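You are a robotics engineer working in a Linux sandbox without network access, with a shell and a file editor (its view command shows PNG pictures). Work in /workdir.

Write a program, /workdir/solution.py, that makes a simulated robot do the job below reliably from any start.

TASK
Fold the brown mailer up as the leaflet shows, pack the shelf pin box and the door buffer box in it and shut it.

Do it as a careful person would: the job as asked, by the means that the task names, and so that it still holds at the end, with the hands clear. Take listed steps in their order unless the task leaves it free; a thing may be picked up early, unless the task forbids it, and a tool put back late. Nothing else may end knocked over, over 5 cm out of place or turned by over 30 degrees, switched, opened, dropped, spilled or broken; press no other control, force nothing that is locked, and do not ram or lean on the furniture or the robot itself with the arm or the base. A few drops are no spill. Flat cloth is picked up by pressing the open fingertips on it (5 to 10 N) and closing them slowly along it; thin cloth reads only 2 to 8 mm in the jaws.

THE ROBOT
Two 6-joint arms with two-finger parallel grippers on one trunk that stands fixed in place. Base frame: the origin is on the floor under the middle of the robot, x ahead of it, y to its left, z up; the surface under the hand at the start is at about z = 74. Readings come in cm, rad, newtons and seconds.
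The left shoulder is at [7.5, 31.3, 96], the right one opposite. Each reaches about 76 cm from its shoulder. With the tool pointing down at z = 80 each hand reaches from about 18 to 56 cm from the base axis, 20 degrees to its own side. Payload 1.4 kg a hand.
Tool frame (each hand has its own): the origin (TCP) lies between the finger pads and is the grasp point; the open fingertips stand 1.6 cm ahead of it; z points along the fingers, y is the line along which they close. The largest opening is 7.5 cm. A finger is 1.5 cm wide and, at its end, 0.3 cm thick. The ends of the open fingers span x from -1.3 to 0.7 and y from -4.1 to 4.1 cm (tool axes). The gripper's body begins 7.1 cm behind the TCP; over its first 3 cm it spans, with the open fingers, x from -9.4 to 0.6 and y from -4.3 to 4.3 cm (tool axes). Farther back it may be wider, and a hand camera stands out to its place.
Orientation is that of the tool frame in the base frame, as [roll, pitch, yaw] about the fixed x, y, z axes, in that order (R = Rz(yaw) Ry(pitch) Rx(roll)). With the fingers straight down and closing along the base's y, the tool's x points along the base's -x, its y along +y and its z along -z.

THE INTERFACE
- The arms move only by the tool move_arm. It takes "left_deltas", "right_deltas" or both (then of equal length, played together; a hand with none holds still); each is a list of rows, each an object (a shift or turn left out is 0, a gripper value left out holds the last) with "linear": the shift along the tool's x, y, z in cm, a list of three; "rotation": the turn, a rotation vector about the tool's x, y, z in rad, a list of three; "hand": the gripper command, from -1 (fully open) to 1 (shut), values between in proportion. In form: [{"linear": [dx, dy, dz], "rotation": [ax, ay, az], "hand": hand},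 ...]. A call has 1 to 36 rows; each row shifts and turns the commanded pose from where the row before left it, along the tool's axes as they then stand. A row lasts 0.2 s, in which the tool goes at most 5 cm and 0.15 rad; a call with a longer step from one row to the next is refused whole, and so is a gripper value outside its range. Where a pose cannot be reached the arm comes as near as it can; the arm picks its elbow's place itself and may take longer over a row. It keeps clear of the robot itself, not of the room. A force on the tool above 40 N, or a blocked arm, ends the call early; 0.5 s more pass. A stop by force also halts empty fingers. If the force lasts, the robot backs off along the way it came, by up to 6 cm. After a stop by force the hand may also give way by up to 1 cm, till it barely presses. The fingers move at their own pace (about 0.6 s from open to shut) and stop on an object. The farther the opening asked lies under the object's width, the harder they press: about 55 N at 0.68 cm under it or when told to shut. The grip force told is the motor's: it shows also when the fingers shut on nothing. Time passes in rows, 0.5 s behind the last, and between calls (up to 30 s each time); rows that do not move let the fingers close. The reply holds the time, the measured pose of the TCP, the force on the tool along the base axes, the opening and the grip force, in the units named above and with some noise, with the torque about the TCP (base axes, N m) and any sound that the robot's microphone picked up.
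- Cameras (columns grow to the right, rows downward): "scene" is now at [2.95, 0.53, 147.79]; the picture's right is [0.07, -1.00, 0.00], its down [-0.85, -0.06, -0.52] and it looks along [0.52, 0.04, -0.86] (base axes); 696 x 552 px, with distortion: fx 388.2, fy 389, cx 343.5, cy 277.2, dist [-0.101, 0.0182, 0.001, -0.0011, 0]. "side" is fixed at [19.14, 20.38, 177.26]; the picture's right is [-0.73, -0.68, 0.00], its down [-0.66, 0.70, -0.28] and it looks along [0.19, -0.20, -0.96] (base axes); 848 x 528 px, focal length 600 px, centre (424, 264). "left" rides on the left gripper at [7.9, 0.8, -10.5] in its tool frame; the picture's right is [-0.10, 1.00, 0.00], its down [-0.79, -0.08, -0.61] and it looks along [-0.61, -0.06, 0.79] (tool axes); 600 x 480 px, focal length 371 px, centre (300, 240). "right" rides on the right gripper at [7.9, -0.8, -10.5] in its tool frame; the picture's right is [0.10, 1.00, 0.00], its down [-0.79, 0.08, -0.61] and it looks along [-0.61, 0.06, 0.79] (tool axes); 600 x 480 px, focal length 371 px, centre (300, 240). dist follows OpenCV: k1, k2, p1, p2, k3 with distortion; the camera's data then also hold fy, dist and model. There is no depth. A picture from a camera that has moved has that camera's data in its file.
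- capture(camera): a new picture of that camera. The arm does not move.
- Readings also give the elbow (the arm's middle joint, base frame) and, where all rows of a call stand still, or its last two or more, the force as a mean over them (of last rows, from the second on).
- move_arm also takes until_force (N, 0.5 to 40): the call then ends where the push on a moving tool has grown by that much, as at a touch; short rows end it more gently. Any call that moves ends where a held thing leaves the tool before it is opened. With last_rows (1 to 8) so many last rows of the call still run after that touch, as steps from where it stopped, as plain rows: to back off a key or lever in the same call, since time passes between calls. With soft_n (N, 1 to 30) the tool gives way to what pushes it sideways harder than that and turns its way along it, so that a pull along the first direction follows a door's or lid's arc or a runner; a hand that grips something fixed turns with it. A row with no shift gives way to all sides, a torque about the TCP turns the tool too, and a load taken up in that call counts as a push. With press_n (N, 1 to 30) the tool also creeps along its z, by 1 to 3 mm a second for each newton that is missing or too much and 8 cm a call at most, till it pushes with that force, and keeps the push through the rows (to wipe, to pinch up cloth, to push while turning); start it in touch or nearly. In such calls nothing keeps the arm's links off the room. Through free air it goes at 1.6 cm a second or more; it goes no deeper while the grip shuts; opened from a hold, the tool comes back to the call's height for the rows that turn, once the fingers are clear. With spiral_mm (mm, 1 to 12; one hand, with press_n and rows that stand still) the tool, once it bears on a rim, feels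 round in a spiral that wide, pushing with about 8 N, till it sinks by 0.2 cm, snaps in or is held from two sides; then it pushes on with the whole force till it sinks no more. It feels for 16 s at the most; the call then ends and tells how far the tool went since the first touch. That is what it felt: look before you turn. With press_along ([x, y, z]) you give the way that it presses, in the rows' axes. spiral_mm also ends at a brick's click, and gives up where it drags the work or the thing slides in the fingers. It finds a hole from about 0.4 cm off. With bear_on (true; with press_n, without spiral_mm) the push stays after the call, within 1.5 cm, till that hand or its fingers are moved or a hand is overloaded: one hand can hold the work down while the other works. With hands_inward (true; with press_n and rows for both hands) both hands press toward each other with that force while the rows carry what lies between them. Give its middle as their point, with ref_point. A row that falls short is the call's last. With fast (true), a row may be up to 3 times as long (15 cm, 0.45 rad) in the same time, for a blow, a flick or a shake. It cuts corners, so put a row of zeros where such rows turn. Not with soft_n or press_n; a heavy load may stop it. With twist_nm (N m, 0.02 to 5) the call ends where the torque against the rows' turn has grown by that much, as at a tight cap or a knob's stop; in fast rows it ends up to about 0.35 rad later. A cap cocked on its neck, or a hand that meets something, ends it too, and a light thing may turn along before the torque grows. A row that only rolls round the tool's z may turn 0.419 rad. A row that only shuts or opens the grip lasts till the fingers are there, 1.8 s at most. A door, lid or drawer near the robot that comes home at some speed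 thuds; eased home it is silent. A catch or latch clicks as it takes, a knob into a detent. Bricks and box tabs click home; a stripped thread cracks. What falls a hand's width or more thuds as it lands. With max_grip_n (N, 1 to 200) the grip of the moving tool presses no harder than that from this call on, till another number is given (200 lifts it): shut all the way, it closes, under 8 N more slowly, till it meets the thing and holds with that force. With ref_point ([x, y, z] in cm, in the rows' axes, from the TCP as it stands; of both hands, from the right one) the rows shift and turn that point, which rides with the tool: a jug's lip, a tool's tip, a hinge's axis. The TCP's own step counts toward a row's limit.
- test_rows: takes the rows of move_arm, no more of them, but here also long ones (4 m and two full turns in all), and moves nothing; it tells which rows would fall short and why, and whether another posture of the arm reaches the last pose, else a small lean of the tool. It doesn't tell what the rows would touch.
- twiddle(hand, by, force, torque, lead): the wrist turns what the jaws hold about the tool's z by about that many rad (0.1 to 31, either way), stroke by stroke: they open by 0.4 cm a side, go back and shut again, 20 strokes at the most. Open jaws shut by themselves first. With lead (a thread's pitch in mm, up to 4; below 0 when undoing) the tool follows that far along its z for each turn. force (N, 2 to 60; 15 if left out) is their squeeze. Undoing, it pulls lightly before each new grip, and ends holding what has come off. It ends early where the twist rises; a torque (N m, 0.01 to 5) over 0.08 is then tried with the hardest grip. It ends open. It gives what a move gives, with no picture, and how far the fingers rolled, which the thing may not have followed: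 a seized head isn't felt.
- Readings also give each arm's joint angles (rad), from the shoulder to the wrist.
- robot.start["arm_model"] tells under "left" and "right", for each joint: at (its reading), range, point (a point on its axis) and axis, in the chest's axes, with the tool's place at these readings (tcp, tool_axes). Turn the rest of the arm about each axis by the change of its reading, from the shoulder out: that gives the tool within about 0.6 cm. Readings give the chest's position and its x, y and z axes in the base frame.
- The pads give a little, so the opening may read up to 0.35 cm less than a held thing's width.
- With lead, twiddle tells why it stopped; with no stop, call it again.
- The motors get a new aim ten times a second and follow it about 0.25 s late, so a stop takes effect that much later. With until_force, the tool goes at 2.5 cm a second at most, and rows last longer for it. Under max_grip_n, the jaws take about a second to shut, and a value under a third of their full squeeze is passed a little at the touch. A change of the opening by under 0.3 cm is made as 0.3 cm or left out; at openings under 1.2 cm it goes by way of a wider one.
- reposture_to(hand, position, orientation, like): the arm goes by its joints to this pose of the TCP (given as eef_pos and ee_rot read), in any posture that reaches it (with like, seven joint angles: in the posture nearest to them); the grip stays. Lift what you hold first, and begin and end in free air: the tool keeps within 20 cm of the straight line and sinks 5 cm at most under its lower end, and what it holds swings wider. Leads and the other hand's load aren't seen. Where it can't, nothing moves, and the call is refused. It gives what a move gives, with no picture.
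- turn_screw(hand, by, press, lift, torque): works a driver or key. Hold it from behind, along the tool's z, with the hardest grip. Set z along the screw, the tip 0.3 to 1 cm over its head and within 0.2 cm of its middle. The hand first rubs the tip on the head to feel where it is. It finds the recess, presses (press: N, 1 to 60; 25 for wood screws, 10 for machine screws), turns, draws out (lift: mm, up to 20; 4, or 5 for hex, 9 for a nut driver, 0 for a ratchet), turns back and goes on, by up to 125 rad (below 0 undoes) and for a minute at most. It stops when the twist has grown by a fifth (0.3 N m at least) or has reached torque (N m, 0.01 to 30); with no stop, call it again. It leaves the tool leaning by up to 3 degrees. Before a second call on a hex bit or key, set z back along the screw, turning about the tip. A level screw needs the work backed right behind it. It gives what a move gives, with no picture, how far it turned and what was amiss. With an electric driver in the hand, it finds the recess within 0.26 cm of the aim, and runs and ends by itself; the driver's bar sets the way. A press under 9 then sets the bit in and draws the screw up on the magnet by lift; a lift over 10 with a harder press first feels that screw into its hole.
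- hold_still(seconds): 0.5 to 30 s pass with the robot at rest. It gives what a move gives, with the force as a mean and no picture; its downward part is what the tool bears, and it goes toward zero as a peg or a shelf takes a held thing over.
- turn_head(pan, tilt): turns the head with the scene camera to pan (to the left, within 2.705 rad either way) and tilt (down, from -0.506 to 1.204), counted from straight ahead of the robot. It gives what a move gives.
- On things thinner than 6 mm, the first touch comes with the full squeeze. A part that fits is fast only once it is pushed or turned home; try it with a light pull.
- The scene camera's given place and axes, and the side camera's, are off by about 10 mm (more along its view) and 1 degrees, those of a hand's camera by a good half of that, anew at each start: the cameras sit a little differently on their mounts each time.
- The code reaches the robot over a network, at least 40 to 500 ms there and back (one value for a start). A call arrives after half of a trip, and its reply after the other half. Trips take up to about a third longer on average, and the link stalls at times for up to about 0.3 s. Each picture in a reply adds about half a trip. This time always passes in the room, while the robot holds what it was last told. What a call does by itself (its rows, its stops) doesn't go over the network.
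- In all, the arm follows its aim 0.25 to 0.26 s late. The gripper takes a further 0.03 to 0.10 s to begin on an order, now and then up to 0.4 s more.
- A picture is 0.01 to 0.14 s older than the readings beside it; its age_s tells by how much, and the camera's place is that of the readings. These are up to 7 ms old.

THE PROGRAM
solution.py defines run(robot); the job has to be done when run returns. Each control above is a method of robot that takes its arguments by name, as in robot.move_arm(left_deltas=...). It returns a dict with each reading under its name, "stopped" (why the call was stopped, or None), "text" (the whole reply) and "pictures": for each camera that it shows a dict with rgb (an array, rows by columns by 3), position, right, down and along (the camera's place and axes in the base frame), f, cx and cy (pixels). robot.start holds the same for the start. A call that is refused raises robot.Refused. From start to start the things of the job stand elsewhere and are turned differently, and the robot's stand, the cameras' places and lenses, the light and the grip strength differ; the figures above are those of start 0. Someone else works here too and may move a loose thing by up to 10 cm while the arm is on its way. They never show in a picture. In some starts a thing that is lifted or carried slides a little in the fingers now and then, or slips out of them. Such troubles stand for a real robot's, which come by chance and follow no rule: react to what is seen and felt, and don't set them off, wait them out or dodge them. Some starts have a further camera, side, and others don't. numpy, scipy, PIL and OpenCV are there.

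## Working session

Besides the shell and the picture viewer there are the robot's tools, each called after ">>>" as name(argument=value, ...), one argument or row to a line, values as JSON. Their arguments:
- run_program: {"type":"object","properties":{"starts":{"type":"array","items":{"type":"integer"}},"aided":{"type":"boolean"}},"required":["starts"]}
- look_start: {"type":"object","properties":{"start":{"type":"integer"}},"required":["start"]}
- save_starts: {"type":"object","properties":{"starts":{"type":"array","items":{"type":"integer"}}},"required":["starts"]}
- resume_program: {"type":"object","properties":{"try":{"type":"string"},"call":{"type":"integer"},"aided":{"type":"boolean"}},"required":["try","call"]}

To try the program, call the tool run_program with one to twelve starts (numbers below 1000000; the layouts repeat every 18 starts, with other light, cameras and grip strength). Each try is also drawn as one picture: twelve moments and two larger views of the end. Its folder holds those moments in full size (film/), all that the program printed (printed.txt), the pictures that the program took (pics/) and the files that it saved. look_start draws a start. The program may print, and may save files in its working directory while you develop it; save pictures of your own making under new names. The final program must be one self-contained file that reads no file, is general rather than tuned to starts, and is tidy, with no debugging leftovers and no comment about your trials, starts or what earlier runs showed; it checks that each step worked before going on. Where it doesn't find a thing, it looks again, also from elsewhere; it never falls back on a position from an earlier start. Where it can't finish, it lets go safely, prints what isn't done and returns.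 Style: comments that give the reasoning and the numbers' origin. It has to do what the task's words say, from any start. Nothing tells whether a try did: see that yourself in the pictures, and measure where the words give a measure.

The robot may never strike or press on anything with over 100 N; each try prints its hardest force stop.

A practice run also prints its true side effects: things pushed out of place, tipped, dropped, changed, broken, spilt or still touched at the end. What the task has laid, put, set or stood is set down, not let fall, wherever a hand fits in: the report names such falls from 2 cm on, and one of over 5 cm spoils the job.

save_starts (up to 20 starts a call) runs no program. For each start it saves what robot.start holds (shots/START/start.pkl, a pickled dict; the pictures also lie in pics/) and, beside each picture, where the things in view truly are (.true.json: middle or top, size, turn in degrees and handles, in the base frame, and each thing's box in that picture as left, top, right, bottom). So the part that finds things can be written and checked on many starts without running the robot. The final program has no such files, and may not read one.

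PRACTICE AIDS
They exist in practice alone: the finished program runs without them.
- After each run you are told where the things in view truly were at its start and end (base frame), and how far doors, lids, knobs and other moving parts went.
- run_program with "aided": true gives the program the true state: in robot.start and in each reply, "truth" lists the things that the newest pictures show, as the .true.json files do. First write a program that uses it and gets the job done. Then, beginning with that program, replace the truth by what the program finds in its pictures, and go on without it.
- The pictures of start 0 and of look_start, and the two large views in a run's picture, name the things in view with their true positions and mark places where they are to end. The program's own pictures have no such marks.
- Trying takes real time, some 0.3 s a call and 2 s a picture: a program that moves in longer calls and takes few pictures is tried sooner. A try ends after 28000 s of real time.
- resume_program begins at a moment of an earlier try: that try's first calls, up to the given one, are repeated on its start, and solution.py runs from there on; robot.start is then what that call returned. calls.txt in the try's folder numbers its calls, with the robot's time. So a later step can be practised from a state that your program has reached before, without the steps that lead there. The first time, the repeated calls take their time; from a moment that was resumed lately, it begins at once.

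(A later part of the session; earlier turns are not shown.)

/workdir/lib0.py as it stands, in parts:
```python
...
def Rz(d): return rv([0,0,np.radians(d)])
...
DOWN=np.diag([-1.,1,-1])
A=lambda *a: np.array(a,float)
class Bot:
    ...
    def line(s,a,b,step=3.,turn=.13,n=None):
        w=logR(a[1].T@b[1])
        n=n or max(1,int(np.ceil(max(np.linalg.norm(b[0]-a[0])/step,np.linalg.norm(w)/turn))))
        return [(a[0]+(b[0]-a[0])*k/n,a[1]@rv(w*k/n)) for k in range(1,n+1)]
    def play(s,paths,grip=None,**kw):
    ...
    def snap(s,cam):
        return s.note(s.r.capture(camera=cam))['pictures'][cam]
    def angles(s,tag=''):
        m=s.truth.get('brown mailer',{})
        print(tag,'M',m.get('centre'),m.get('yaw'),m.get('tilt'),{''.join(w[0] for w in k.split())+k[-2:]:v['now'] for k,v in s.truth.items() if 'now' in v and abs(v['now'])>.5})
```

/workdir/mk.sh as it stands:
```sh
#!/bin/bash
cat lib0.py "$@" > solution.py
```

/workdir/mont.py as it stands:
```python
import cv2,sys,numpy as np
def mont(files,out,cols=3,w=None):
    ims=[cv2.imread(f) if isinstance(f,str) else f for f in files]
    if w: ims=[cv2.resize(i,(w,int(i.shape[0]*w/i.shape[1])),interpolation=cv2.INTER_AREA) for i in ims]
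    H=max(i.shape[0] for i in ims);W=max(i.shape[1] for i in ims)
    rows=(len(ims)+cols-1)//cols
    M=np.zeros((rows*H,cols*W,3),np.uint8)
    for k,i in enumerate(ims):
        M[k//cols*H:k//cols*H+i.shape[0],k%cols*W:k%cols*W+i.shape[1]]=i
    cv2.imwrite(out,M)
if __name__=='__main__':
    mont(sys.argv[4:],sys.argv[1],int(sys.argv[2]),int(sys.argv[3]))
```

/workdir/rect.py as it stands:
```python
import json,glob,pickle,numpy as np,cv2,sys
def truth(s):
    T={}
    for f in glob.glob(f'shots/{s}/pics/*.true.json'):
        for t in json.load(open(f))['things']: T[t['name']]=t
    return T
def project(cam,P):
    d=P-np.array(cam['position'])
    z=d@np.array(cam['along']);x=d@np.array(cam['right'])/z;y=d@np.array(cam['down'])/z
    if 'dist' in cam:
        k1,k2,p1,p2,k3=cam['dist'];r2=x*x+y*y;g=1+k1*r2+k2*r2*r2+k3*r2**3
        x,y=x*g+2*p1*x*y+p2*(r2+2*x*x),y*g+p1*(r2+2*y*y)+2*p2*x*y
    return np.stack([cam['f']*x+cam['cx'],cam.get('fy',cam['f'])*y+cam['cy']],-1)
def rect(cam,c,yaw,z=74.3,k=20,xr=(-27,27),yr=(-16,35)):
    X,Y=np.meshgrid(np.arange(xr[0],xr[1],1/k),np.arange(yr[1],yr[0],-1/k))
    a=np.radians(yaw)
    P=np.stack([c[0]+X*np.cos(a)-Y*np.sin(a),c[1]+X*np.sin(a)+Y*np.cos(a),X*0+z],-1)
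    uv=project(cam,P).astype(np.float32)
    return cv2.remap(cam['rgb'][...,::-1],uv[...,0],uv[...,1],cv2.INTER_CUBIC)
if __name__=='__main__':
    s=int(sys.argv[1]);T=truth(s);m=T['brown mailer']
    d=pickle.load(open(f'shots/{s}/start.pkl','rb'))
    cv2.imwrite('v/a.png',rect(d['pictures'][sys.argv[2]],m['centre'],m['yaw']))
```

```bash
cd /workdir; ls runs/002_start11 runs/002_start11/pics; head -c 2600 runs/002_start11/printed.txt; head -8 runs/002_start11/calls.txt | cut -c1-200; cd runs/002_start11/pics; python3 ../../../mont.py ../../../v/a.png 3 600 $(ls *.png | grep -v '^000')
```

```text
runs/002_start11:
calls.txt
film
film.png
pics
printed.txt
solution.py

runs/002_start11/pics:
000_left.json
000_left.png
000_right.json
000_right.png
000_scene.json
000_scene.png
000_side.json
000_side.png
023_right.json
023_right.png
024_left.json
024_left.png
025_side.json
025_side.png
026_scene.json
026_scene.png
028_right.json
028_right.png
032_right.json
032_right.png
<class 'list'> dict_keys(['stopped', 'text', 'clock', 'left_eef_pos', 'left_ee_rot', 'left_wrist_force', 'left_wrist_torque', 'left_finger_gap', 'left_gripper_force', 'left_joint angles', 'left_elbow', 'right_eef_pos', 'right_ee_rot', 'right_wrist_force', 'right_wrist_torque', 'right_finger_gap', 'right_gripper_force', 'right_joint angles', 'right_elbow', 'chest position', 'chest axes', 'head pan, tilt', 'truth', 'pictures', 'arm_model'])
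start left t0.0 p [30.93 12.51 95.17] err [0. 0. 0.] rerr [0. 0. 0.] F [-0.8  0.8  0. ] gap 7.5 q [0.54 0.27 0.   1.63 1.24 1.57 0.53]
start right t0.0 p [ 34.9  -18.52  95.19] err [0. 0. 0.] rerr [0. 0. 0.] F [-0.8  0.2 -0.5] gap 7.5 q [0.33 0.3  0.   1.58 1.25 1.57 0.33]
clock: 1.4
left_eef_pos: [30.05, 22.1, 95.04]
left_ee_rot: [-3.14, -0.005, -3.138]
left_wrist_force: [4.0, -1.0, 1.1]
left_wrist_torque: [0.02, 0.05, 0.03]
left_finger_gap: 7.5
left_gripper_force: 0.0
left_joint angles: [0.269, 0.099, 0.0, 1.84, 1.208, 1.567, 0.271]
left_elbow: [10.5, 28.8, 122.31]
right_eef_pos: [34.9, -18.52, 95.19]
right_ee_rot: [3.135, 0.004, -3.136]
right_wrist_force: [0.9, -0.1, 0.5]
right_wrist_torque: [-0.01, 0.0, 0.0]
right_finger_gap: 7.5
right_gripper_force: 0.0
right_joint angles: [0.33, 0.305, 0.0, 1.583, 1.248, 1.566, 0.325]
right_elbow: [15.4, -26.82, 121.18]
left joints allow a turn about the tool's z of: [2.443, -1.745]
chest position: [0.0, -0.01, 96.0]
chest axes: [[1.0, 0.0, 0.0], [0.0, 1.0, 0.0], [0.0, 0.0, 1.0]]
head pan, tilt: [-0.145, 1.171]
dict_keys(['stopped', 'text', 'clock', 'left_eef_pos', 'left_ee_rot', 'left_wrist_force', 'left_wrist_torque', 'left_finger_gap', 'left_gripper_force', 'left_joint angles', 'left_elbow', 'right_eef_pos', 'right_ee_rot', 'right_wrist_force', 'right_wrist_torque', 'right_finger_gap', 'right_gripper_force', 'right_joint angles', 'right_elbow', "left joints allow a turn about the tool's z of", 'chest position', 'chest axes', 'head pan, tilt', 'truth', 'pictures']) dict_keys([])
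 left t1.4 p [30.05 22.1  95.04] err [0.05 0.1  0.04] rerr [-0.09  0.29  0.21] F [ 4.  -1.   1.1] gap 7.5 q [0.27 0.1  0.   1.84 1.21 1.57 0.27]
zero left t2.2 p [30.05 22.11 95.04] err [0.05 0.11 0.04] rerr [-0.09  0.29  0.21] F [ 3.1 -1.   0.4] gap 7.5 q [0.27 0.1  0.   1.84 1.21 1.57 0.27]
zero left t3.0 p [30.05 22.11 95.04] err [0.05 0.11 0.04] rerr [-0.09  0.29  0.21] F [ 2.8 -1.6  1. ] gap 7.5 q [0.27 0.1  0.   1.84 1.21 1.57 0.27]
 right t4.2 p [ 29.91 -21.97  94.99] err [-0.09  0.03 -0.01] rerr [ 0.21  0.34 -0.21] F [3.7 1.6 0.6] gap 7.5 q [0.27 0.1  0.   1.84 1.21 1.57 0.28]
[3, 0, 0] left t5.01 1.4 s move_arm
2 2.2 s move_arm
3 3.0 s move_arm
4 4.2 s move_arm
5 5.0 s move_arm
6 5.8 s move_arm
7 6.5 s move_arm
8 7.3 s move_arm
```

View /workdir/v/a.png

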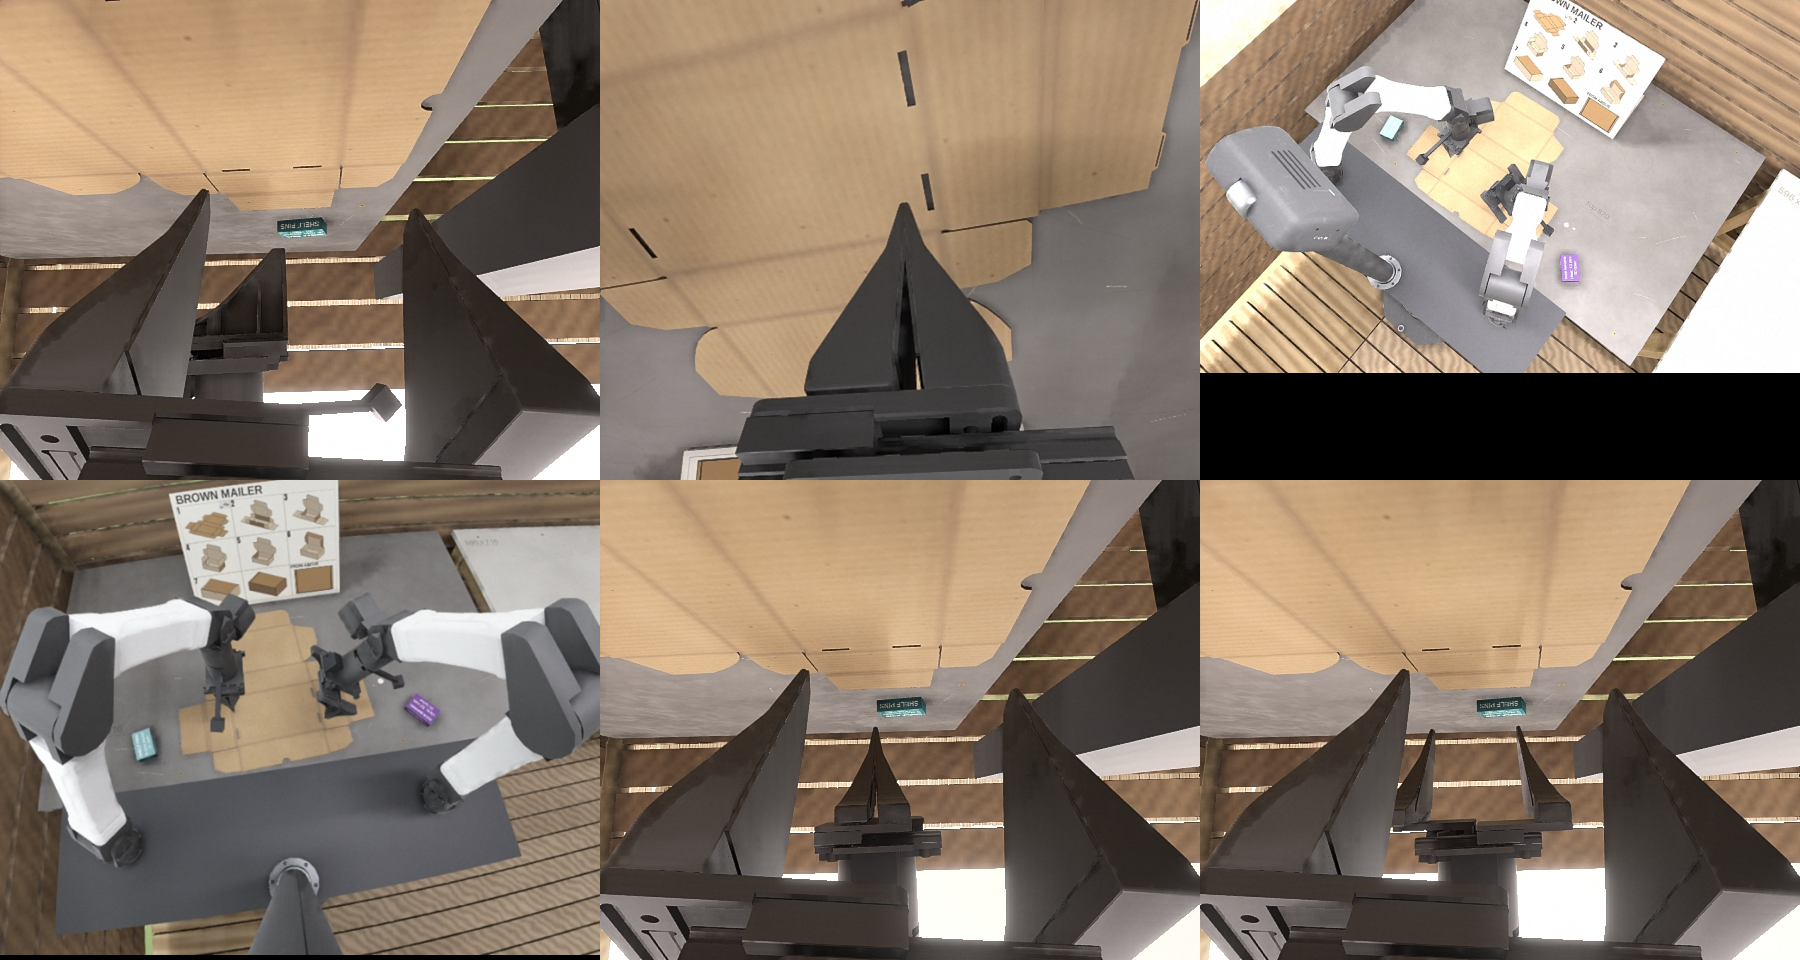

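```bash
cd /workdir; cat > t1.py <<'E'
import json,cv2,numpy as np
from rect import project
from lib0 import *
ims=[]
for n,R,ax in (('023',DOWN,0),('028',Rz(-90)@DOWN,1),('032',Rz(-90)@DOWN,1)):
    cam=json.load(open(f'runs/002_start11/pics/{n}_right.json'));im=cv2.imread(f'runs/002_start11/pics/{n}_right.png')
    k=22
    U,Z=np.meshgrid(np.arange(-13,12,1/k),np.arange(-20,4,1/k))
    P=np.zeros(U.shape+(3,));P[...,ax]=U;P[...,2]=Z
    P=P@R.T+A(32,8,84)
    uv=project(cam,P).astype(np.float32)
    o=cv2.remap(im,uv[...,0],uv[...,1],cv2.INTER_CUBIC)
    o=np.clip(255*(o/255.)**.6,0,255).astype(np.uint8)
    for u in range(-12,12,2): cv2.line(o,((u+13)*k,0),((u+13)*k,999),(0,255,0) if u else (0,0,255),1)
    for z in range(-20,4,2): cv2.line(o,(0,(z+20)*k),(999,(z+20)*k),(0,255,0) if z else (0,0,255),1)
    ims.append(o)
cv2.imwrite('v/a.png',np.hstack(ims))
E
python3 t1.py
```

```text
(no output)
```

View /workdir/v/a.png

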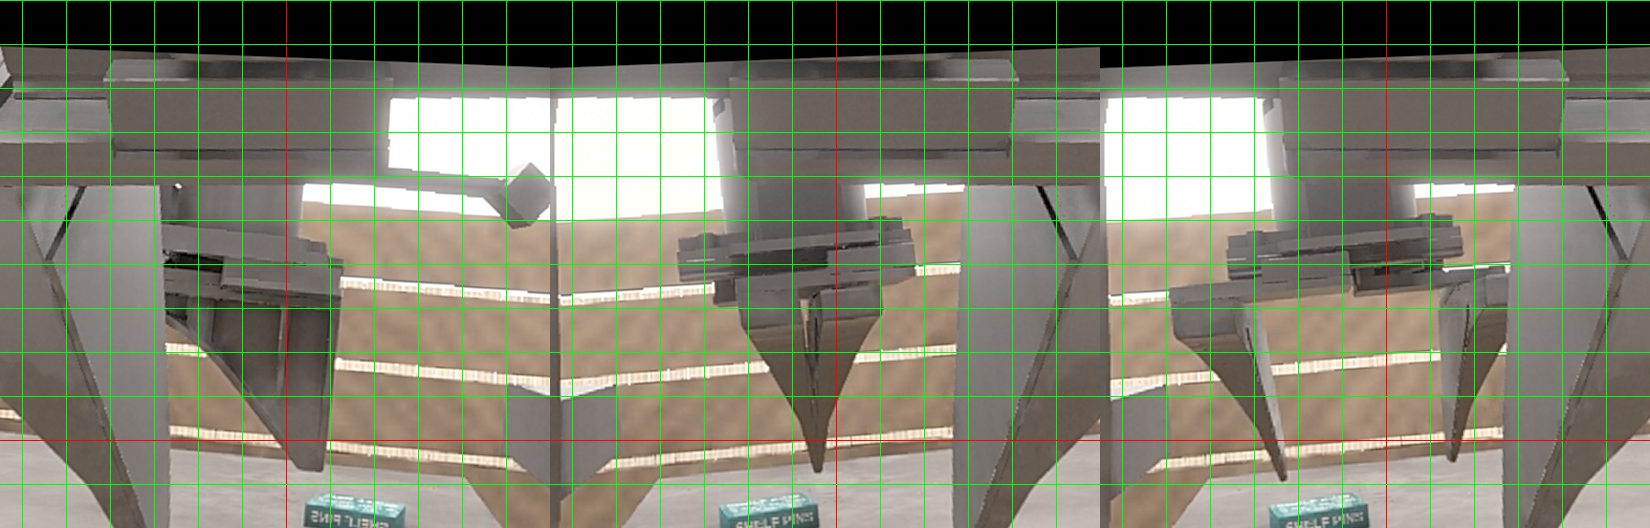

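```bash
cd /workdir; cat >> lib0.py <<'E'
LOG=open('log.txt','w',buffering=1)
import builtins
def print(*a,**k): builtins.print(*a,**k,file=LOG)
def frame(z,x):
    z=np.array(z,float);z/=np.linalg.norm(z);x=np.array(x,float);x=x-z*(x@z);x/=np.linalg.norm(x)
    return np.stack([x,np.cross(z,x),z],1)
TIP=A(0,0,1.6)
class M:
    def __init__(s,b):
        m=b.truth['brown mailer']; s.c=A(m['centre'][0],m['centre'][1],74.0); s.R=Rz(m['yaw'])
    def P(s,*p): return s.c+s.R@A(*p)
    def pose(s,p,R,tip=TIP):
        R=s.R@R
        return s.P(*p)-R@tip,R
    def loc(s,b,h,tip=TIP):
        p,R=b.pose(h); return s.R.T@(p+R@tip-s.c)
def path(b,h,poses,step=3.,turn=.13):
    out=[];a=b.cmd[h]
    for q in poses:
        out+=b.line(a,q,step,turn);a=q
    return out
E
cat > exp/e2.py <<'E'
def run(robot):
    b=Bot(robot); m=M(b)
    def mv(h,pts,R,g=None,step=3,tip=TIP,**kw):
        return b.play({h:path(b,h,[m.pose(p,R,tip) for p in pts],step)},None if g is None else {h:g},**kw)
    def sh(h,tag):
        p,R=b.pose(h);c,C=b.cmd[h]
        print(tag,'tip',m.loc(b,h),'err',m.R.T@(p-c),'F',m.R.T@A(*b.last[h+'_wrist_force']));b.angles('   ')
    RL=frame([.3,0,-1],[-1,-.5,0])
    mv('left',[(-6,1,10),(-6,1,1.5)],RL,1); sh('left','above')
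    for z in (.7,.3,0,-.3,-.6,-1,-1.5):
        mv('left',[(-6,1,z)],RL); sh('left','z%.1f'%z)
    # right side wall: closed tip, flat side leading, leaning 35 degrees
    RR=frame([-.7,0,-1],[0,-1,0])
    mv('right',[(26,0,10),(26,0,1.5)],RR,1); sh('right','above')
    for z in (.5,0,-.5,-.8):
        mv('right',[(26,0,z)],RR); sh('right','z%.1f'%z)
    b.snap('right')
    for x in (25,24.5,24,23.5,23):
        mv('right',[(x,0,-.5)],RR); sh('right','x%.1f'%x)
    b.snap('right')
    for z in (0,.5,1,2):
        mv('right',[(23,0,z)],RR); sh('right','z%.1f'%z)
    b.snap('right'); b.snap('side'); b.angles()
    for a in (20,40,60,80,90):
        r=np.radians(a)
        mv('right',[(10.8+11*np.cos(r),0,11*np.sin(r))],RR,step=1.5); sh('right','a%d'%a)
    b.snap('side'); b.angles()
    mv('right',[(20,0,13)],RR); b.snap('side'); b.angles('released')
    robot.hold_still(seconds=10); b.snap('side'); b.angles('10 s')
E
./mk.sh exp/e2.py; cat > last.sh <<'E'
#!/bin/bash
ls -d /workdir/runs/* | sort | tail -1
E
chmod +x last.sh
```

```text
(no output)
```

>>> run_program(
  starts=[11],
  aided=true,
)

```text
start 11: the program ran to its end; ended at 40 s after 36 calls; force stops 0; side effects: spares is still touched; picture: runs/003_start11/film.png
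truly, at the start (base frame, cm): brown mailer middle [33.2, -1.3, 74.1], turned -87.0 degrees; shelf pin box middle [29.4, 31.2, 74.9], turned 13.0 degrees; brown mailer inside top [33.6, -1.2, 74.3], turned -87.0 degrees; door buffer box middle [28.2, -37.7, 74.9], turned 40.0 degrees; brown mailer left outer wall middle [32.4, 12.7, 74.1], turned to 0.0 degrees (shut 90.0, open 0.0); brown mailer right wall top middle [34.3, -18.7, 74.1], turned to 0.0 degrees (shut 90.0, open 0.0); brown mailer left wall top middle [32.2, 16.2, 74.1], turned to 0.0 degrees (shut 90.0, open 0.0); brown mailer right inner wall middle [34.5, -22.1, 74.1], turned to 0.0 degrees (shut 90.0, open 0.0); brown mailer right outer wall middle [34.1, -15.2, 74.1], turned to 0.0 degrees (shut 90.0, open 0.0); brown mailer left inner wall middle [32.0, 19.6, 74.1], turned to 0.0 degrees (shut 90.0, open 0.0); brown mailer left front ear middle [22.8, 11.6, 74.1], turned to -0.0 degrees (shut 90.0, open 0.0); brown mailer right back ear middle [43.7, -14.1, 74.1], turned to 0.0 degrees (shut 90.0, open 0.0); brown mailer left back ear middle [42.1, 12.8, 74.1], turned to 0.0 degrees (shut 90.0, open 0.0); brown mailer right front ear middle [24.4, -15.3, 74.1], turned to -0.0 degrees (shut 90.0, open 0.0); brown mailer front wall middle [23.5, -1.8, 74.1], turned to 0.0 degrees (shut 90.0, open 0.0); brown mailer back wall middle [43.0, -0.7, 74.1], turned to -0.0 degrees (shut 90.0, open 0.0)
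truly, at the end (base frame, cm): brown mailer middle [33.2, -1.3, 74.1], turned -87.0 degrees; shelf pin box middle [29.4, 31.2, 74.9], turned 13.0 degrees; brown mailer inside top [33.6, -1.3, 74.3], turned -87.0 degrees; door buffer box middle [28.2, -37.7, 74.9], turned 40.0 degrees; brown mailer left outer wall middle [32.4, 12.7, 74.1], turned to 0.0 degrees (shut 90.0, open 0.0); brown mailer back wall middle [43.0, -0.7, 74.1], turned to 0.0 degrees (shut 90.0, open 0.0); brown mailer left back ear middle [42.1, 12.8, 74.1], turned to 0.0 degrees (shut 90.0, open 0.0); brown mailer left wall top middle [32.2, 16.2, 74.2], turned to -0.0 degrees (shut 90.0, open 0.0); brown mailer front wall middle [23.5, -1.9, 74.2], turned to 0.0 degrees (shut 90.0, open 0.0); brown mailer left front ear middle [22.8, 11.6, 74.1], turned to 0.0 degrees (shut 90.0, open 0.0); brown mailer left inner wall middle [32.0, 19.6, 74.2], turned to -0.0 degrees (shut 90.0, open 0.0); brown mailer right inner wall middle [34.5, -22.2, 74.3], turned to 1.1 degrees (shut 90.0, open 0.0); brown mailer right wall top middle [34.3, -18.7, 74.2], turned to 1.0 degrees (shut 90.0, open 0.0); brown mailer right outer wall middle [34.1, -15.3, 74.2], turned to 0.1 degrees (shut 90.0, open 0.0); brown mailer left lid wing middle [52.1, 11.9, 74.1], turned to 0.0 degrees (shut 90.0, open 0.0); brown mailer right front ear middle [24.4, -15.3, 74.2], turned to -0.0 degrees (shut 90.0, open 0.0)
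truly, parts that move: brown mailer left outer wall turns from 90 (shut) to 0 (open) degrees: 0 at the start, 0 to 0 on the way, 0 at the end; brown mailer right wall top turns from 90 (shut) to 0 (open) degrees: 0 at the start, 0 to 1.7 on the way, 1 at the end; brown mailer left wall top turns from 90 (shut) to 0 (open) degrees: 0 at the start, 0 to 0 on the way, -0 at the end; brown mailer right inner wall turns from 90 (shut) to 0 (open) degrees: 0 at the start, 0 to 1.6 on the way, 1.1 at the end; brown mailer right outer wall turns from 90 (shut) to 0 (open) degrees: 0 at the start, 0 to 1.8 on the way, 0.1 at the end; brown mailer left inner wall turns from 90 (shut) to 0 (open) degrees: 0 at the start, 0 to 0 on the way, -0 at the end; brown mailer left front ear turns from 90 (shut) to 0 (open) degrees: -0 at the start, -0 to -0 on the way, 0 at the end; brown mailer right back ear turns from 90 (shut) to 0 (open) degrees: 0 at the start, 0 to 0 on the way, 0 at the end
```

```bash
cd /workdir; d=$(./last.sh); cat $d/log.txt | paste - - | cut -c1-200; python3 mont.py v/a.png 3 500 $(ls $d/pics/*.png | grep -v '/000')
```

```text
above tip [-6.08  1.24  1.74] err [-0.07  0.23  0.24] F [-0.5   0.03  2.1 ]	    M [33.2, -1.3, 74.1] -87.0 0 {}
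z0.7 tip [-6.07  1.17  0.87] err [-0.07  0.16  0.17] F [0.12 0.39 1.9 ]	    M [33.2, -1.3, 74.1] -87.0 0 {}
z0.3 tip [-6.1   1.11  0.48] err [-0.09  0.1   0.18] F [-0.54  1.13  2.3 ]	    M [33.2, -1.3, 74.1] -87.0 0 {}
z0.0 tip [-6.12  1.1   0.42] err [-0.11  0.1   0.42] F [-3.01 -1.95  8.1 ]	    M [33.2, -1.3, 74.1] -87.0 0 {}
z-0.3 tip [-6.13  1.09  0.34] err [-0.12  0.09  0.64] F [-2.92 -2.15 13.9 ]	    M [33.2, -1.3, 74.1] -87.0 0 {}
z-0.6 tip [-6.15  1.03  0.26] err [-0.14  0.03  0.87] F [-4.23 -2.28 22.8 ]	    M [33.2, -1.3, 74.1] -87.0 0 {}
z-1.0 tip [-6.18  0.98  0.1 ] err [-0.17 -0.01  1.11] F [-3.56 -1.02 29.6 ]	    M [33.2, -1.3, 74.1] -87.0 0 {}
z-1.5 tip [-6.31  0.81 -0.22] err [-0.29 -0.17  1.29] F [-6.52 -2.16 36.2 ]	    M [33.2, -1.3, 74.1] -87.0 0 {}
above tip [26.06 -0.15  1.51] err [ 0.04 -0.15  0.02] F [-0.14 -0.79  2.3 ]	    M [33.2, -1.3, 74.1] -87.0 0 {}
z0.5 tip [26.04 -0.12  0.58] err [ 0.02 -0.12  0.09] F [ 0.59 -0.23  1.8 ]	    M [33.2, -1.3, 74.1] -87.0 0 {}
z0.0 tip [26.04 -0.14  0.06] err [ 0.02 -0.13  0.07] F [ 0.89 -0.15  1.5 ]	    M [33.2, -1.3, 74.1] -87.0 0 {}
z-0.5 tip [26.04 -0.14 -0.45] err [ 0.02 -0.13  0.06] F [1.21 0.14 1.8 ]	    M [33.2, -1.3, 74.1] -87.0 0 {}
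z-0.8 tip [26.08 -0.17 -0.64] err [ 0.07 -0.16  0.17] F [ 0.59 -2.13  3.9 ]	    M [33.2, -1.3, 74.1] -87.0 0 {}
x25.0 tip [25.2  -0.17 -0.5 ] err [ 0.19 -0.17  0.01] F [ 1.19 -0.26  1.8 ]	    M [33.2, -1.3, 74.1] -87.0 0 {}
x24.5 tip [24.61 -0.26 -0.55] err [ 0.1  -0.26 -0.04] F [ 3.21  2.03 -1.2 ]	    M [33.2, -1.3, 74.1] -87.0 0 {}
x24.0 tip [24.2  -0.21 -0.55] err [ 0.19 -0.2  -0.04] F [ 3.96  1.09 -0.9 ]	    M [33.2, -1.3, 74.1] -87.0 0 {}
x23.5 tip [23.94 -0.21 -0.51] err [ 0.42 -0.21 -0.  ] F [8.83 2.24 4.8 ]	    M [33.2, -1.3, 74.1] -87.0 0 {}
x23.0 tip [23.88 -0.2  -0.54] err [ 0.85 -0.2  -0.01] F [12.18  1.16  7.6 ]	    M [33.2, -1.3, 74.1] -87.0 0 {}
z0.0 tip [23.91 -0.19 -0.45] err [ 0.86 -0.19 -0.41] F [7.63 2.2  0.  ]	    M [33.2, -1.3, 74.1] -87.0 0 {}
z0.5 tip [23.91 -0.15 -0.06] err [ 0.85 -0.15 -0.52] F [ 5.94  0.69 -1.8 ]	    M [33.2, -1.3, 74.1] -87.0 0 {'rwtop': 0.8, 'riwll': 0.7, 'rowll': 0.7}
z1.0 tip [23.9  -0.13  0.42] err [ 0.84 -0.13 -0.54] F [ 5.69  1.6  -2.4 ]	    M [33.2, -1.3, 74.1] -87.0 0 {'rwtop': 1.7, 'riwll': 1.6, 'rowll': 1.8}
z2.0 tip [23.26 -0.14  1.78] err [ 0.25 -0.13 -0.21] F [ 1.28 -0.37 -1.9 ]	    M [33.2, -1.3, 74.1] -87.0 0 {'rwtop': 1.0, 'riwll': 1.1}
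 M [33.2, -1.3, 74.1] -87.0 0 {'rwtop': 1.0, 'riwll': 1.1}	a20 tip [21.24 -0.09  3.62] err [ 0.1  -0.09 -0.14] F [ 1.05  0.85 -2.4 ]
    M [33.2, -1.3, 74.1] -87.0 0 {'rwtop': 1.0, 'riwll': 1.1}	a40 tip [19.38 -0.09  6.85] err [ 0.15 -0.09 -0.21] F [ 0.83  0.56 -2.2 ]
    M [33.2, -1.3, 74.1] -87.0 0 {'rwtop': 1.0, 'riwll': 1.1}	a60 tip [16.42 -0.01  9.24] err [ 0.12 -0.01 -0.28] F [ 0.55  0.87 -1.3 ]
    M [33.2, -1.3, 74.1] -87.0 0 {'rwtop': 1.0, 'riwll': 1.1}	a80 tip [12.75 -0.17 10.77] err [ 0.03 -0.17 -0.06] F [ 0.79  1.66 -3.1 ]
    M [33.2, -1.3, 74.1] -87.0 0 {'rwtop': 1.0, 'riwll': 1.1}	a90 tip [10.76 -0.19 10.9 ] err [-0.03 -0.18 -0.1 ] F [ 1.08  3.45 -0.6 ]
    M [33.2, -1.3, 74.1] -87.0 0 {'rwtop': 1.0, 'riwll': 1.1}	 M [33.2, -1.3, 74.1] -87.0 0 {'rwtop': 1.0, 'riwll': 1.1}
released M [33.2, -1.3, 74.1] -87.0 0 {'rwtop': 1.0, 'riwll': 1.1}	10 s M [33.2, -1.3, 74.1] -87.0 0 {'rwtop': 1.0, 'riwll': 1.1}
```

View /workdir/v/a.png

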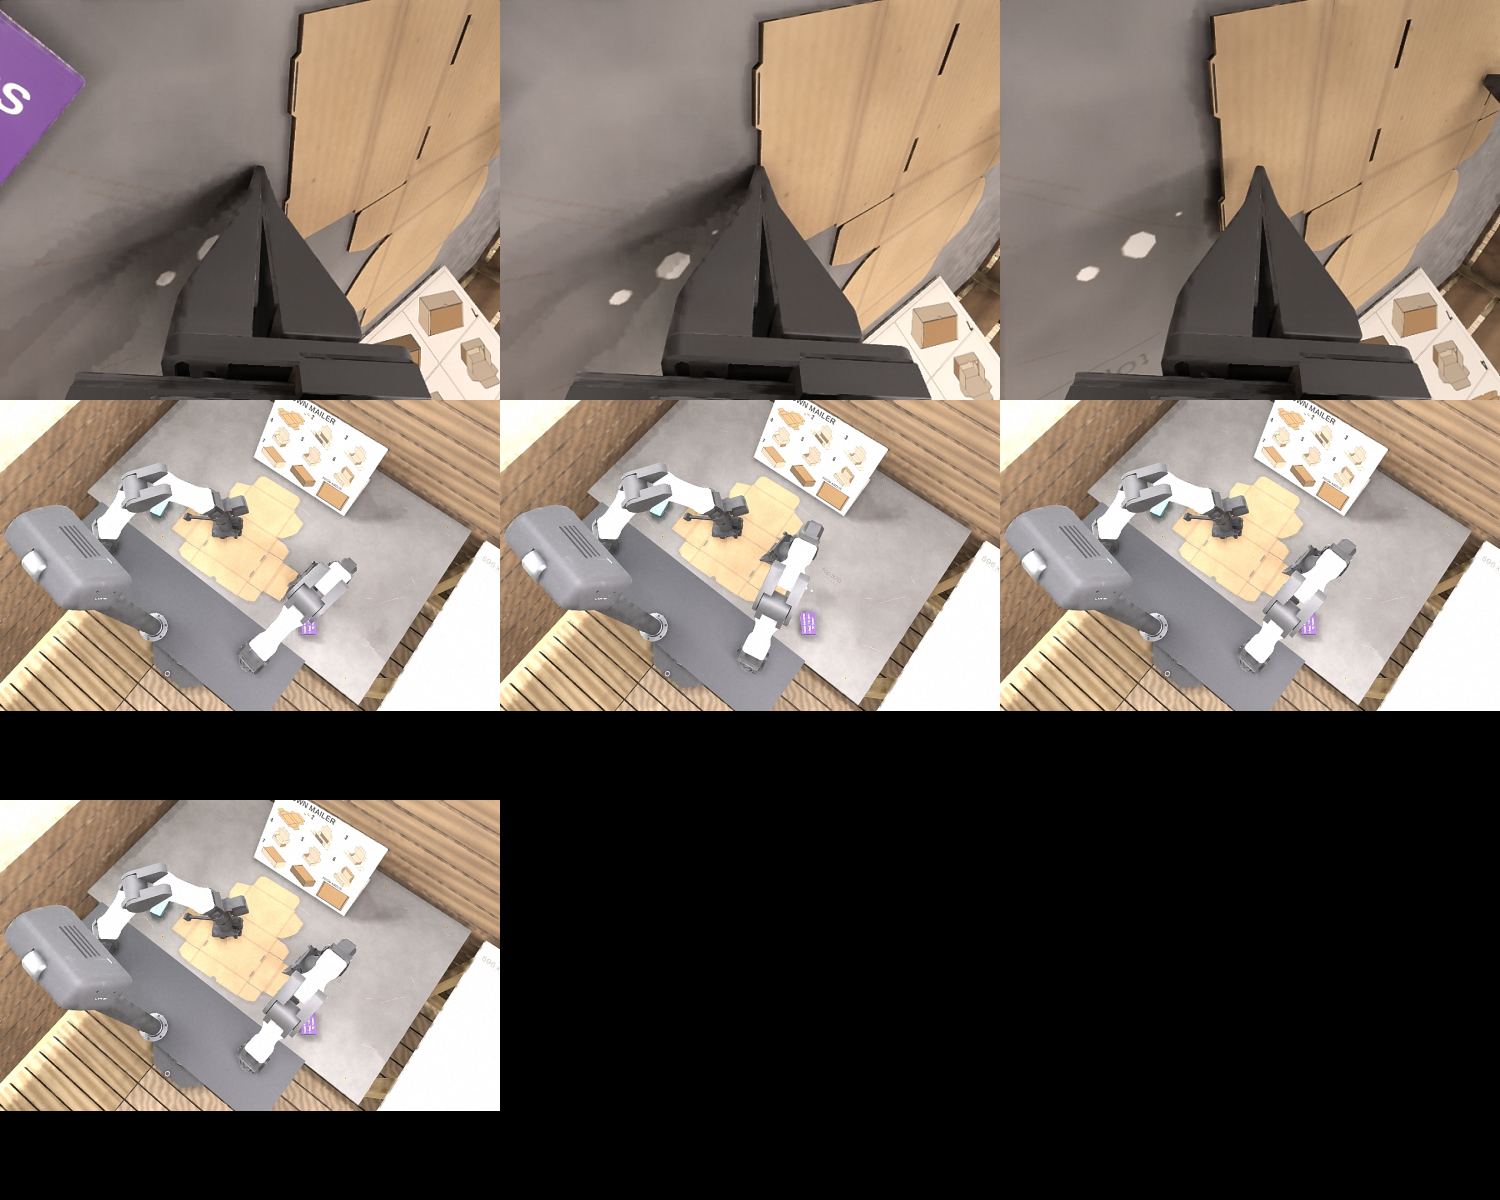

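```bash
cd /workdir; cat > exp/common.py <<'E'
class X:
    def __init__(s,robot):
        s.b=Bot(robot); s.m=M(s.b); s.tip={'left':TIP,'right':TIP}; s.r=robot
    def mv(s,h,pts,R=None,g=None,step=3,**kw):
        b,m=s.b,s.m
        if R is None: R=m.R.T@b.cmd[h][1]
        return b.play({h:path(b,h,[m.pose(p,R,s.tip[h]) for p in pts],step)},None if g is None else {h:g},**kw)
    def mvp(s,h,poses,g=None,step=3,**kw):
        b,m=s.b,s.m
        return b.play({h:path(b,h,[m.pose(p,R,s.tip[h]) for p,R in poses],step)},None if g is None else {h:g},**kw)
    def at(s,h): return s.m.loc(s.b,h,s.tip[h])
    def aim(s,h):
        c,C=s.b.cmd[h]; return s.m.R.T@(c+C@s.tip[h]-s.m.c)
    def F(s,h): return s.m.R.T@A(*s.b.last[h+'_wrist_force'])
    def ang(s):
        m=s.b.truth['brown mailer']
        o=s.m.R.T@(A(*m['centre'])-s.m.c)
        return 'M %.1f %.1f %.1f y%.0f t%s '%(*o,m['yaw'],m['tilt'])+' '.join('%s=%.0f'%(short(k),v['now']) for k,v in sorted(s.b.truth.items()) if 'now' in v and abs(v['now'])>.7)
    def sh(s,h,tag):
        print(tag,h[0],np.round(s.at(h),1),'e',np.round(s.at(h)-s.aim(h),1),'F',np.round(s.F(h)).astype(int),s.ang())
    def touch(s,h,x,y,R=None,z0=1.5,g=None,lag=.3):
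        s.mv(h,[(x,y,z0)],R,g)
        e0=s.at(h)[2]-z0; z=z0
        while z>-2:
            z-=.35; s.mv(h,[(x,y,z)])
            if s.at(h)[2]-z-min(e0,.15)>lag: break
        return s.at(h)[2]
def short(k):
    return {'lid':'lid','tuck flap':'tuck'}.get(k,''.join(w[0] for w in k.split()))
def gap(g): return 1-2*g/7.5
def sind(a): return np.sin(np.radians(a))
def cosd(a): return np.cos(np.radians(a))
E
cat > exp/e3.py <<'E'
def run(robot):
    x=X(robot); b=x.b
    RL=frame([.3,0,-1],[-1,-.5,0])
    x.mv('left',[(-6,1,10)],RL,1); z=x.touch('left',-6,1); x.mv('left',[(-6,1,z-.8)]); x.sh('left','hold')
    for t,push,dz in ((30,.5,-.1),(45,.5,-.1),(55,.5,-.1)):
        g=4
        x.tip['right']=A(0,-g/2-.3,1.6)
        RR=frame([-sind(t),0,-cosd(t)],[0,-1,0])
        x.mv('right',[(25.5,0,8)],RR,gap(g))
        z=x.touch('right',25.5,0); x.sh('right','touch %d'%t)
        xx=25.5
        while xx>21.5:
            xx-=.4; x.mv('right',[(xx,0,z+dz)])
            if x.at('right')[0]-xx>push: break
        x.sh('right','pushed')
        b.snap('right')
        for h in (.5,1,1.5,2.5):
            x.mv('right',[(xx-h*.3,0,z+h)]); x.sh('right','z%.1f'%h)
        b.snap('right')
        if b.truth['right outer wall']['now']+b.truth['right wall top']['now']>5: break
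    b.snap('side')
    for a in (20,40,60,80,90):
        x.mv('right',[(10.8+11*cosd(a),0,11*sind(a))],step=1.5); x.sh('right','a%d'%a)
    b.snap('side')
    x.mv('right',[(22,0,13)]); b.snap('side'); x.sh('right','released')
    robot.hold_still(seconds=10); b.snap('side'); x.sh('right','10 s')
E
./mk.sh exp/common.py exp/e3.py
```

```text
(no output)
```

>>> run_program(
  starts=[11],
  aided=true,
)

```text
start 11: the program crashed; ended at 62 s after 76 calls; force stops 0; side effects: spares is still touched; picture: runs/004_start11/film.png
truly, at the start (base frame, cm): brown mailer middle [33.2, -1.3, 74.1], turned -87.0 degrees; shelf pin box middle [29.4, 31.2, 74.9], turned 13.0 degrees; brown mailer inside top [33.6, -1.2, 74.3], turned -87.0 degrees; door buffer box middle [28.2, -37.7, 74.9], turned 40.0 degrees; brown mailer left outer wall middle [32.4, 12.7, 74.1], turned to 0.0 degrees (shut 90.0, open 0.0); brown mailer right wall top middle [34.3, -18.7, 74.1], turned to 0.0 degrees (shut 90.0, open 0.0); brown mailer left wall top middle [32.2, 16.2, 74.1], turned to 0.0 degrees (shut 90.0, open 0.0); brown mailer right inner wall middle [34.5, -22.1, 74.1], turned to 0.0 degrees (shut 90.0, open 0.0); brown mailer right outer wall middle [34.1, -15.2, 74.1], turned to 0.0 degrees (shut 90.0, open 0.0); brown mailer left inner wall middle [32.0, 19.6, 74.1], turned to 0.0 degrees (shut 90.0, open 0.0); brown mailer left front ear middle [22.8, 11.6, 74.1], turned to -0.0 degrees (shut 90.0, open 0.0); brown mailer right back ear middle [43.7, -14.1, 74.1], turned to 0.0 degrees (shut 90.0, open 0.0); brown mailer left back ear middle [42.1, 12.8, 74.1], turned to 0.0 degrees (shut 90.0, open 0.0); brown mailer right front ear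 middle [24.4, -15.3, 74.1], turned to -0.0 degrees (shut 90.0, open 0.0); brown mailer front wall middle [23.5, -1.8, 74.1], turned to 0.0 degrees (shut 90.0, open 0.0); brown mailer back wall middle [43.0, -0.7, 74.1], turned to -0.0 degrees (shut 90.0, open 0.0)
truly, at the end (base frame, cm): brown mailer middle [33.2, -1.3, 74.1], turned -87.0 degrees; shelf pin box middle [29.4, 31.2, 74.9], turned 13.0 degrees; brown mailer inside top [33.6, -1.2, 74.3], turned -87.0 degrees; door buffer box middle [28.2, -37.7, 74.9], turned 40.0 degrees; brown mailer left outer wall middle [32.4, 12.7, 74.2], turned to 0.0 degrees (shut 90.0, open 0.0); brown mailer back wall middle [43.0, -0.7, 74.1], turned to 0.0 degrees (shut 90.0, open 0.0); brown mailer left back ear middle [42.1, 12.8, 74.2], turned to 0.0 degrees (shut 90.0, open 0.0); brown mailer left wall top middle [32.2, 16.2, 74.2], turned to -0.0 degrees (shut 90.0, open 0.0); brown mailer front wall middle [23.5, -1.8, 74.2], turned to 0.0 degrees (shut 90.0, open 0.0); brown mailer left front ear middle [22.8, 11.6, 74.2], turned to 0.0 degrees (shut 90.0, open 0.0); brown mailer left inner wall middle [32.0, 19.6, 74.2], turned to -0.0 degrees (shut 90.0, open 0.0); brown mailer right inner wall middle [34.5, -22.1, 74.9], turned to 14.4 degrees (shut 90.0, open 0.0); brown mailer right wall top middle [34.3, -18.7, 74.2], turned to -1.2 degrees (shut 90.0, open 0.0); brown mailer right outer wall middle [34.1, -15.2, 74.2], turned to 0.1 degrees (shut 90.0, open 0.0); brown mailer left lid wing middle [52.1, 11.9, 74.2], turned to 0.0 degrees (shut 90.0, open 0.0); brown mailer lid middle [52.6, -0.1, 74.1], turned to -0.0 degrees (shut 90.0, open 0.0)
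truly, parts that move: brown mailer left outer wall turns from 90 (shut) to 0 (open) degrees: 0 at the start, 0 to 0 on the way, 0 at the end; brown mailer right wall top turns from 90 (shut) to 0 (open) degrees: 0 at the start, -1.2 to 14.5 on the way, -1.2 at the end; brown mailer left wall top turns from 90 (shut) to 0 (open) degrees: 0 at the start, 0 to 0 on the way, -0 at the end; brown mailer right inner wall turns from 90 (shut) to 0 (open) degrees: 0 at the start, 0 to 18.2 on the way, 14.4 at the end; brown mailer right outer wall turns from 90 (shut) to 0 (open) degrees: 0 at the start, 0 to 0.1 on the way, 0.1 at the end; brown mailer left inner wall turns from 90 (shut) to 0 (open) degrees: 0 at the start, 0 to 0 on the way, -0 at the end; brown mailer left front ear turns from 90 (shut) to 0 (open) degrees: -0 at the start, -0 to -0 on the way, 0 at the end; brown mailer right back ear turns from 90 (shut) to 0 (open) degrees: 0 at the start, 0 to 0 on the way, 0 at the end
Traceback (most recent call last):
  File "solution.py", line 137, in run
    x.mv('right',[(22,0,13)]); b.snap('side'); x.sh('right','released')
                                               ~~~~^^^^^^^^^^^^^^^^^^^^
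  File "solution.py", line 100, in sh
    print(tag,h[0],np.round(s.at(h),1),'e',np.round(s.at(h)-s.aim(h),1),'F',np.round(s.F(h)).astype(int),s.ang())
                            ~~~~^^^
  File "solution.py", line 91, in at
    def at(s,h): return s.m.loc(s.b,h,s.tip[h])
                        ~~~~~~~^^^^^^^^^^^^^^^^
  File "solution.py", line 75, in loc
    p,R=b.pose(h); return s.R.T@(p+R@tip-s.c)
        ~~~~~~^^^
  File "solution.py", line 23, in pose
    return np.array(s.last[h+'_eef_pos'],float), Rot.from_euler('xyz',s.last[h+'_ee_rot']).as_matrix()
                    ~~~~~~^^^^^^^^^^^^^^
KeyError: 'right_eef_pos'
```

```bash
cd /workdir; d=$(./last.sh); cat $d/log.txt | cut -c1-200; python3 mont.py v/a.png 4 400 $(ls $d/pics/*.png | grep -v '/000')
```

```text
hold l [-6.2  0.9  0.3] e [-0.2 -0.1  0.8] F [-3 -3 21] M 0.0 0.0 0.1 y-87 t0 
touch 30 r [25.5 -0.1 -0.6] e [ 0.  -0.1  0.3] F [ 1 -2  7] M 0.0 0.0 0.1 y-87 t0 
pushed r [25.4 -0.1 -0.6] e [ 0.7 -0.1  0.1] F [ 9  2 10] M 0.0 0.0 0.1 y-87 t0 
z0.5 r [24.7 -0.1 -0.2] e [ 0.2 -0.1 -0.1] F [ 2  3 -3] M 0.0 0.0 0.1 y-87 t0 
z1.0 r [24.6 -0.1  0.3] e [ 0.2 -0.1 -0.1] F [ 2  0 -3] M 0.0 0.0 0.1 y-87 t0 
z1.5 r [24.4 -0.1  0.7] e [ 0.1 -0.1 -0.1] F [ 0  0 -2] M 0.0 0.0 0.1 y-87 t0 
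z2.5 r [24.1 -0.1  1.8] e [ 0.2 -0.1 -0.1] F [ 2  2 -2] M 0.0 0.0 0.1 y-87 t0 
touch 45 r [25.4 -0.1 -0.9] e [-0.1 -0.1  0.4] F [ 3 -2  9] M 0.0 0.0 0.1 y-87 t0 
pushed r [24.9 -0.  -0.8] e [ 0.6 -0.   0.1] F [12  2 10] M 0.0 0.0 0.1 y-87 t0 
z0.5 r [24.2 -0.2 -0.6] e [ 0.1 -0.2 -0.2] F [ 3  3 -3] M 0.0 0.0 0.1 y-87 t0 
z1.0 r [24.1 -0.  -0.1] e [ 0.1 -0.  -0.2] F [ 2  2 -3] M 0.0 0.0 0.1 y-87 t0 
z1.5 r [24.   0.   0.4] e [ 0.1  0.  -0.2] F [ 1  2 -2] M 0.0 0.0 0.1 y-87 t0 
z2.5 r [23.7  0.   1.4] e [ 0.1  0.  -0.2] F [ 2  2 -1] M 0.0 0.0 0.1 y-87 t0 
touch 55 r [25.4 -0.2 -1. ] e [-0.1 -0.2  0.6] F [ 1 -1  6] M 0.0 0.0 0.1 y-87 t0 
pushed r [23.8 -0.1 -0.9] e [ 0.7 -0.1  0.2] F [15  2  8] M 0.0 0.0 0.1 y-87 t0 
z0.5 r [23.8 -0.1 -0.9] e [ 0.9 -0.1 -0.4] F [11  2  2] M 0.0 0.0 0.1 y-87 t0 
z1.0 r [23.8 -0.  -0.8] e [ 1.  -0.  -0.8] F [10  1 -1] M 0.0 0.0 0.1 y-87 t0 
z1.5 r [23.8 -0.  -0.4] e [ 1.1 -0.  -0.9] F [ 9  1 -2] M 0.0 0.0 0.1 y-87 t0 riw=1 rwt=1
z2.5 r [23.7  0.   0.4] e [ 1.3  0.  -1.1] F [10  1 -1] M 0.0 0.0 0.1 y-87 t0 riw=5 rwt=5
a20 r [22.7  0.   2.7] e [ 1.6  0.  -1.1] F [12  1  2] M 0.0 0.0 0.1 y-87 t0 riw=18 rwt=14
a40 r [19.3 -0.   6.8] e [ 0.1 -0.  -0.3] F [ 1  3 -2] M 0.0 0.0 0.1 y-87 t0 riw=14 rwt=-1
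a60 r [16.3 -0.2  9.3] e [-0.  -0.2 -0.2] F [ 2  2 -1] M 0.0 0.0 0.1 y-87 t0 riw=14 rwt=-1
a80 r [12.7 -0.1 10.7] e [ 0.  -0.1 -0.2] F [ 2  4 -1] M 0.0 0.0 0.1 y-87 t0 riw=14 rwt=-1
a90 r [10.8 -0.1 10.9] e [ 0.  -0.1 -0.1] F [ 1  3 -2] M 0.0 0.0 0.1 y-87 t0 riw=14 rwt=-1
```

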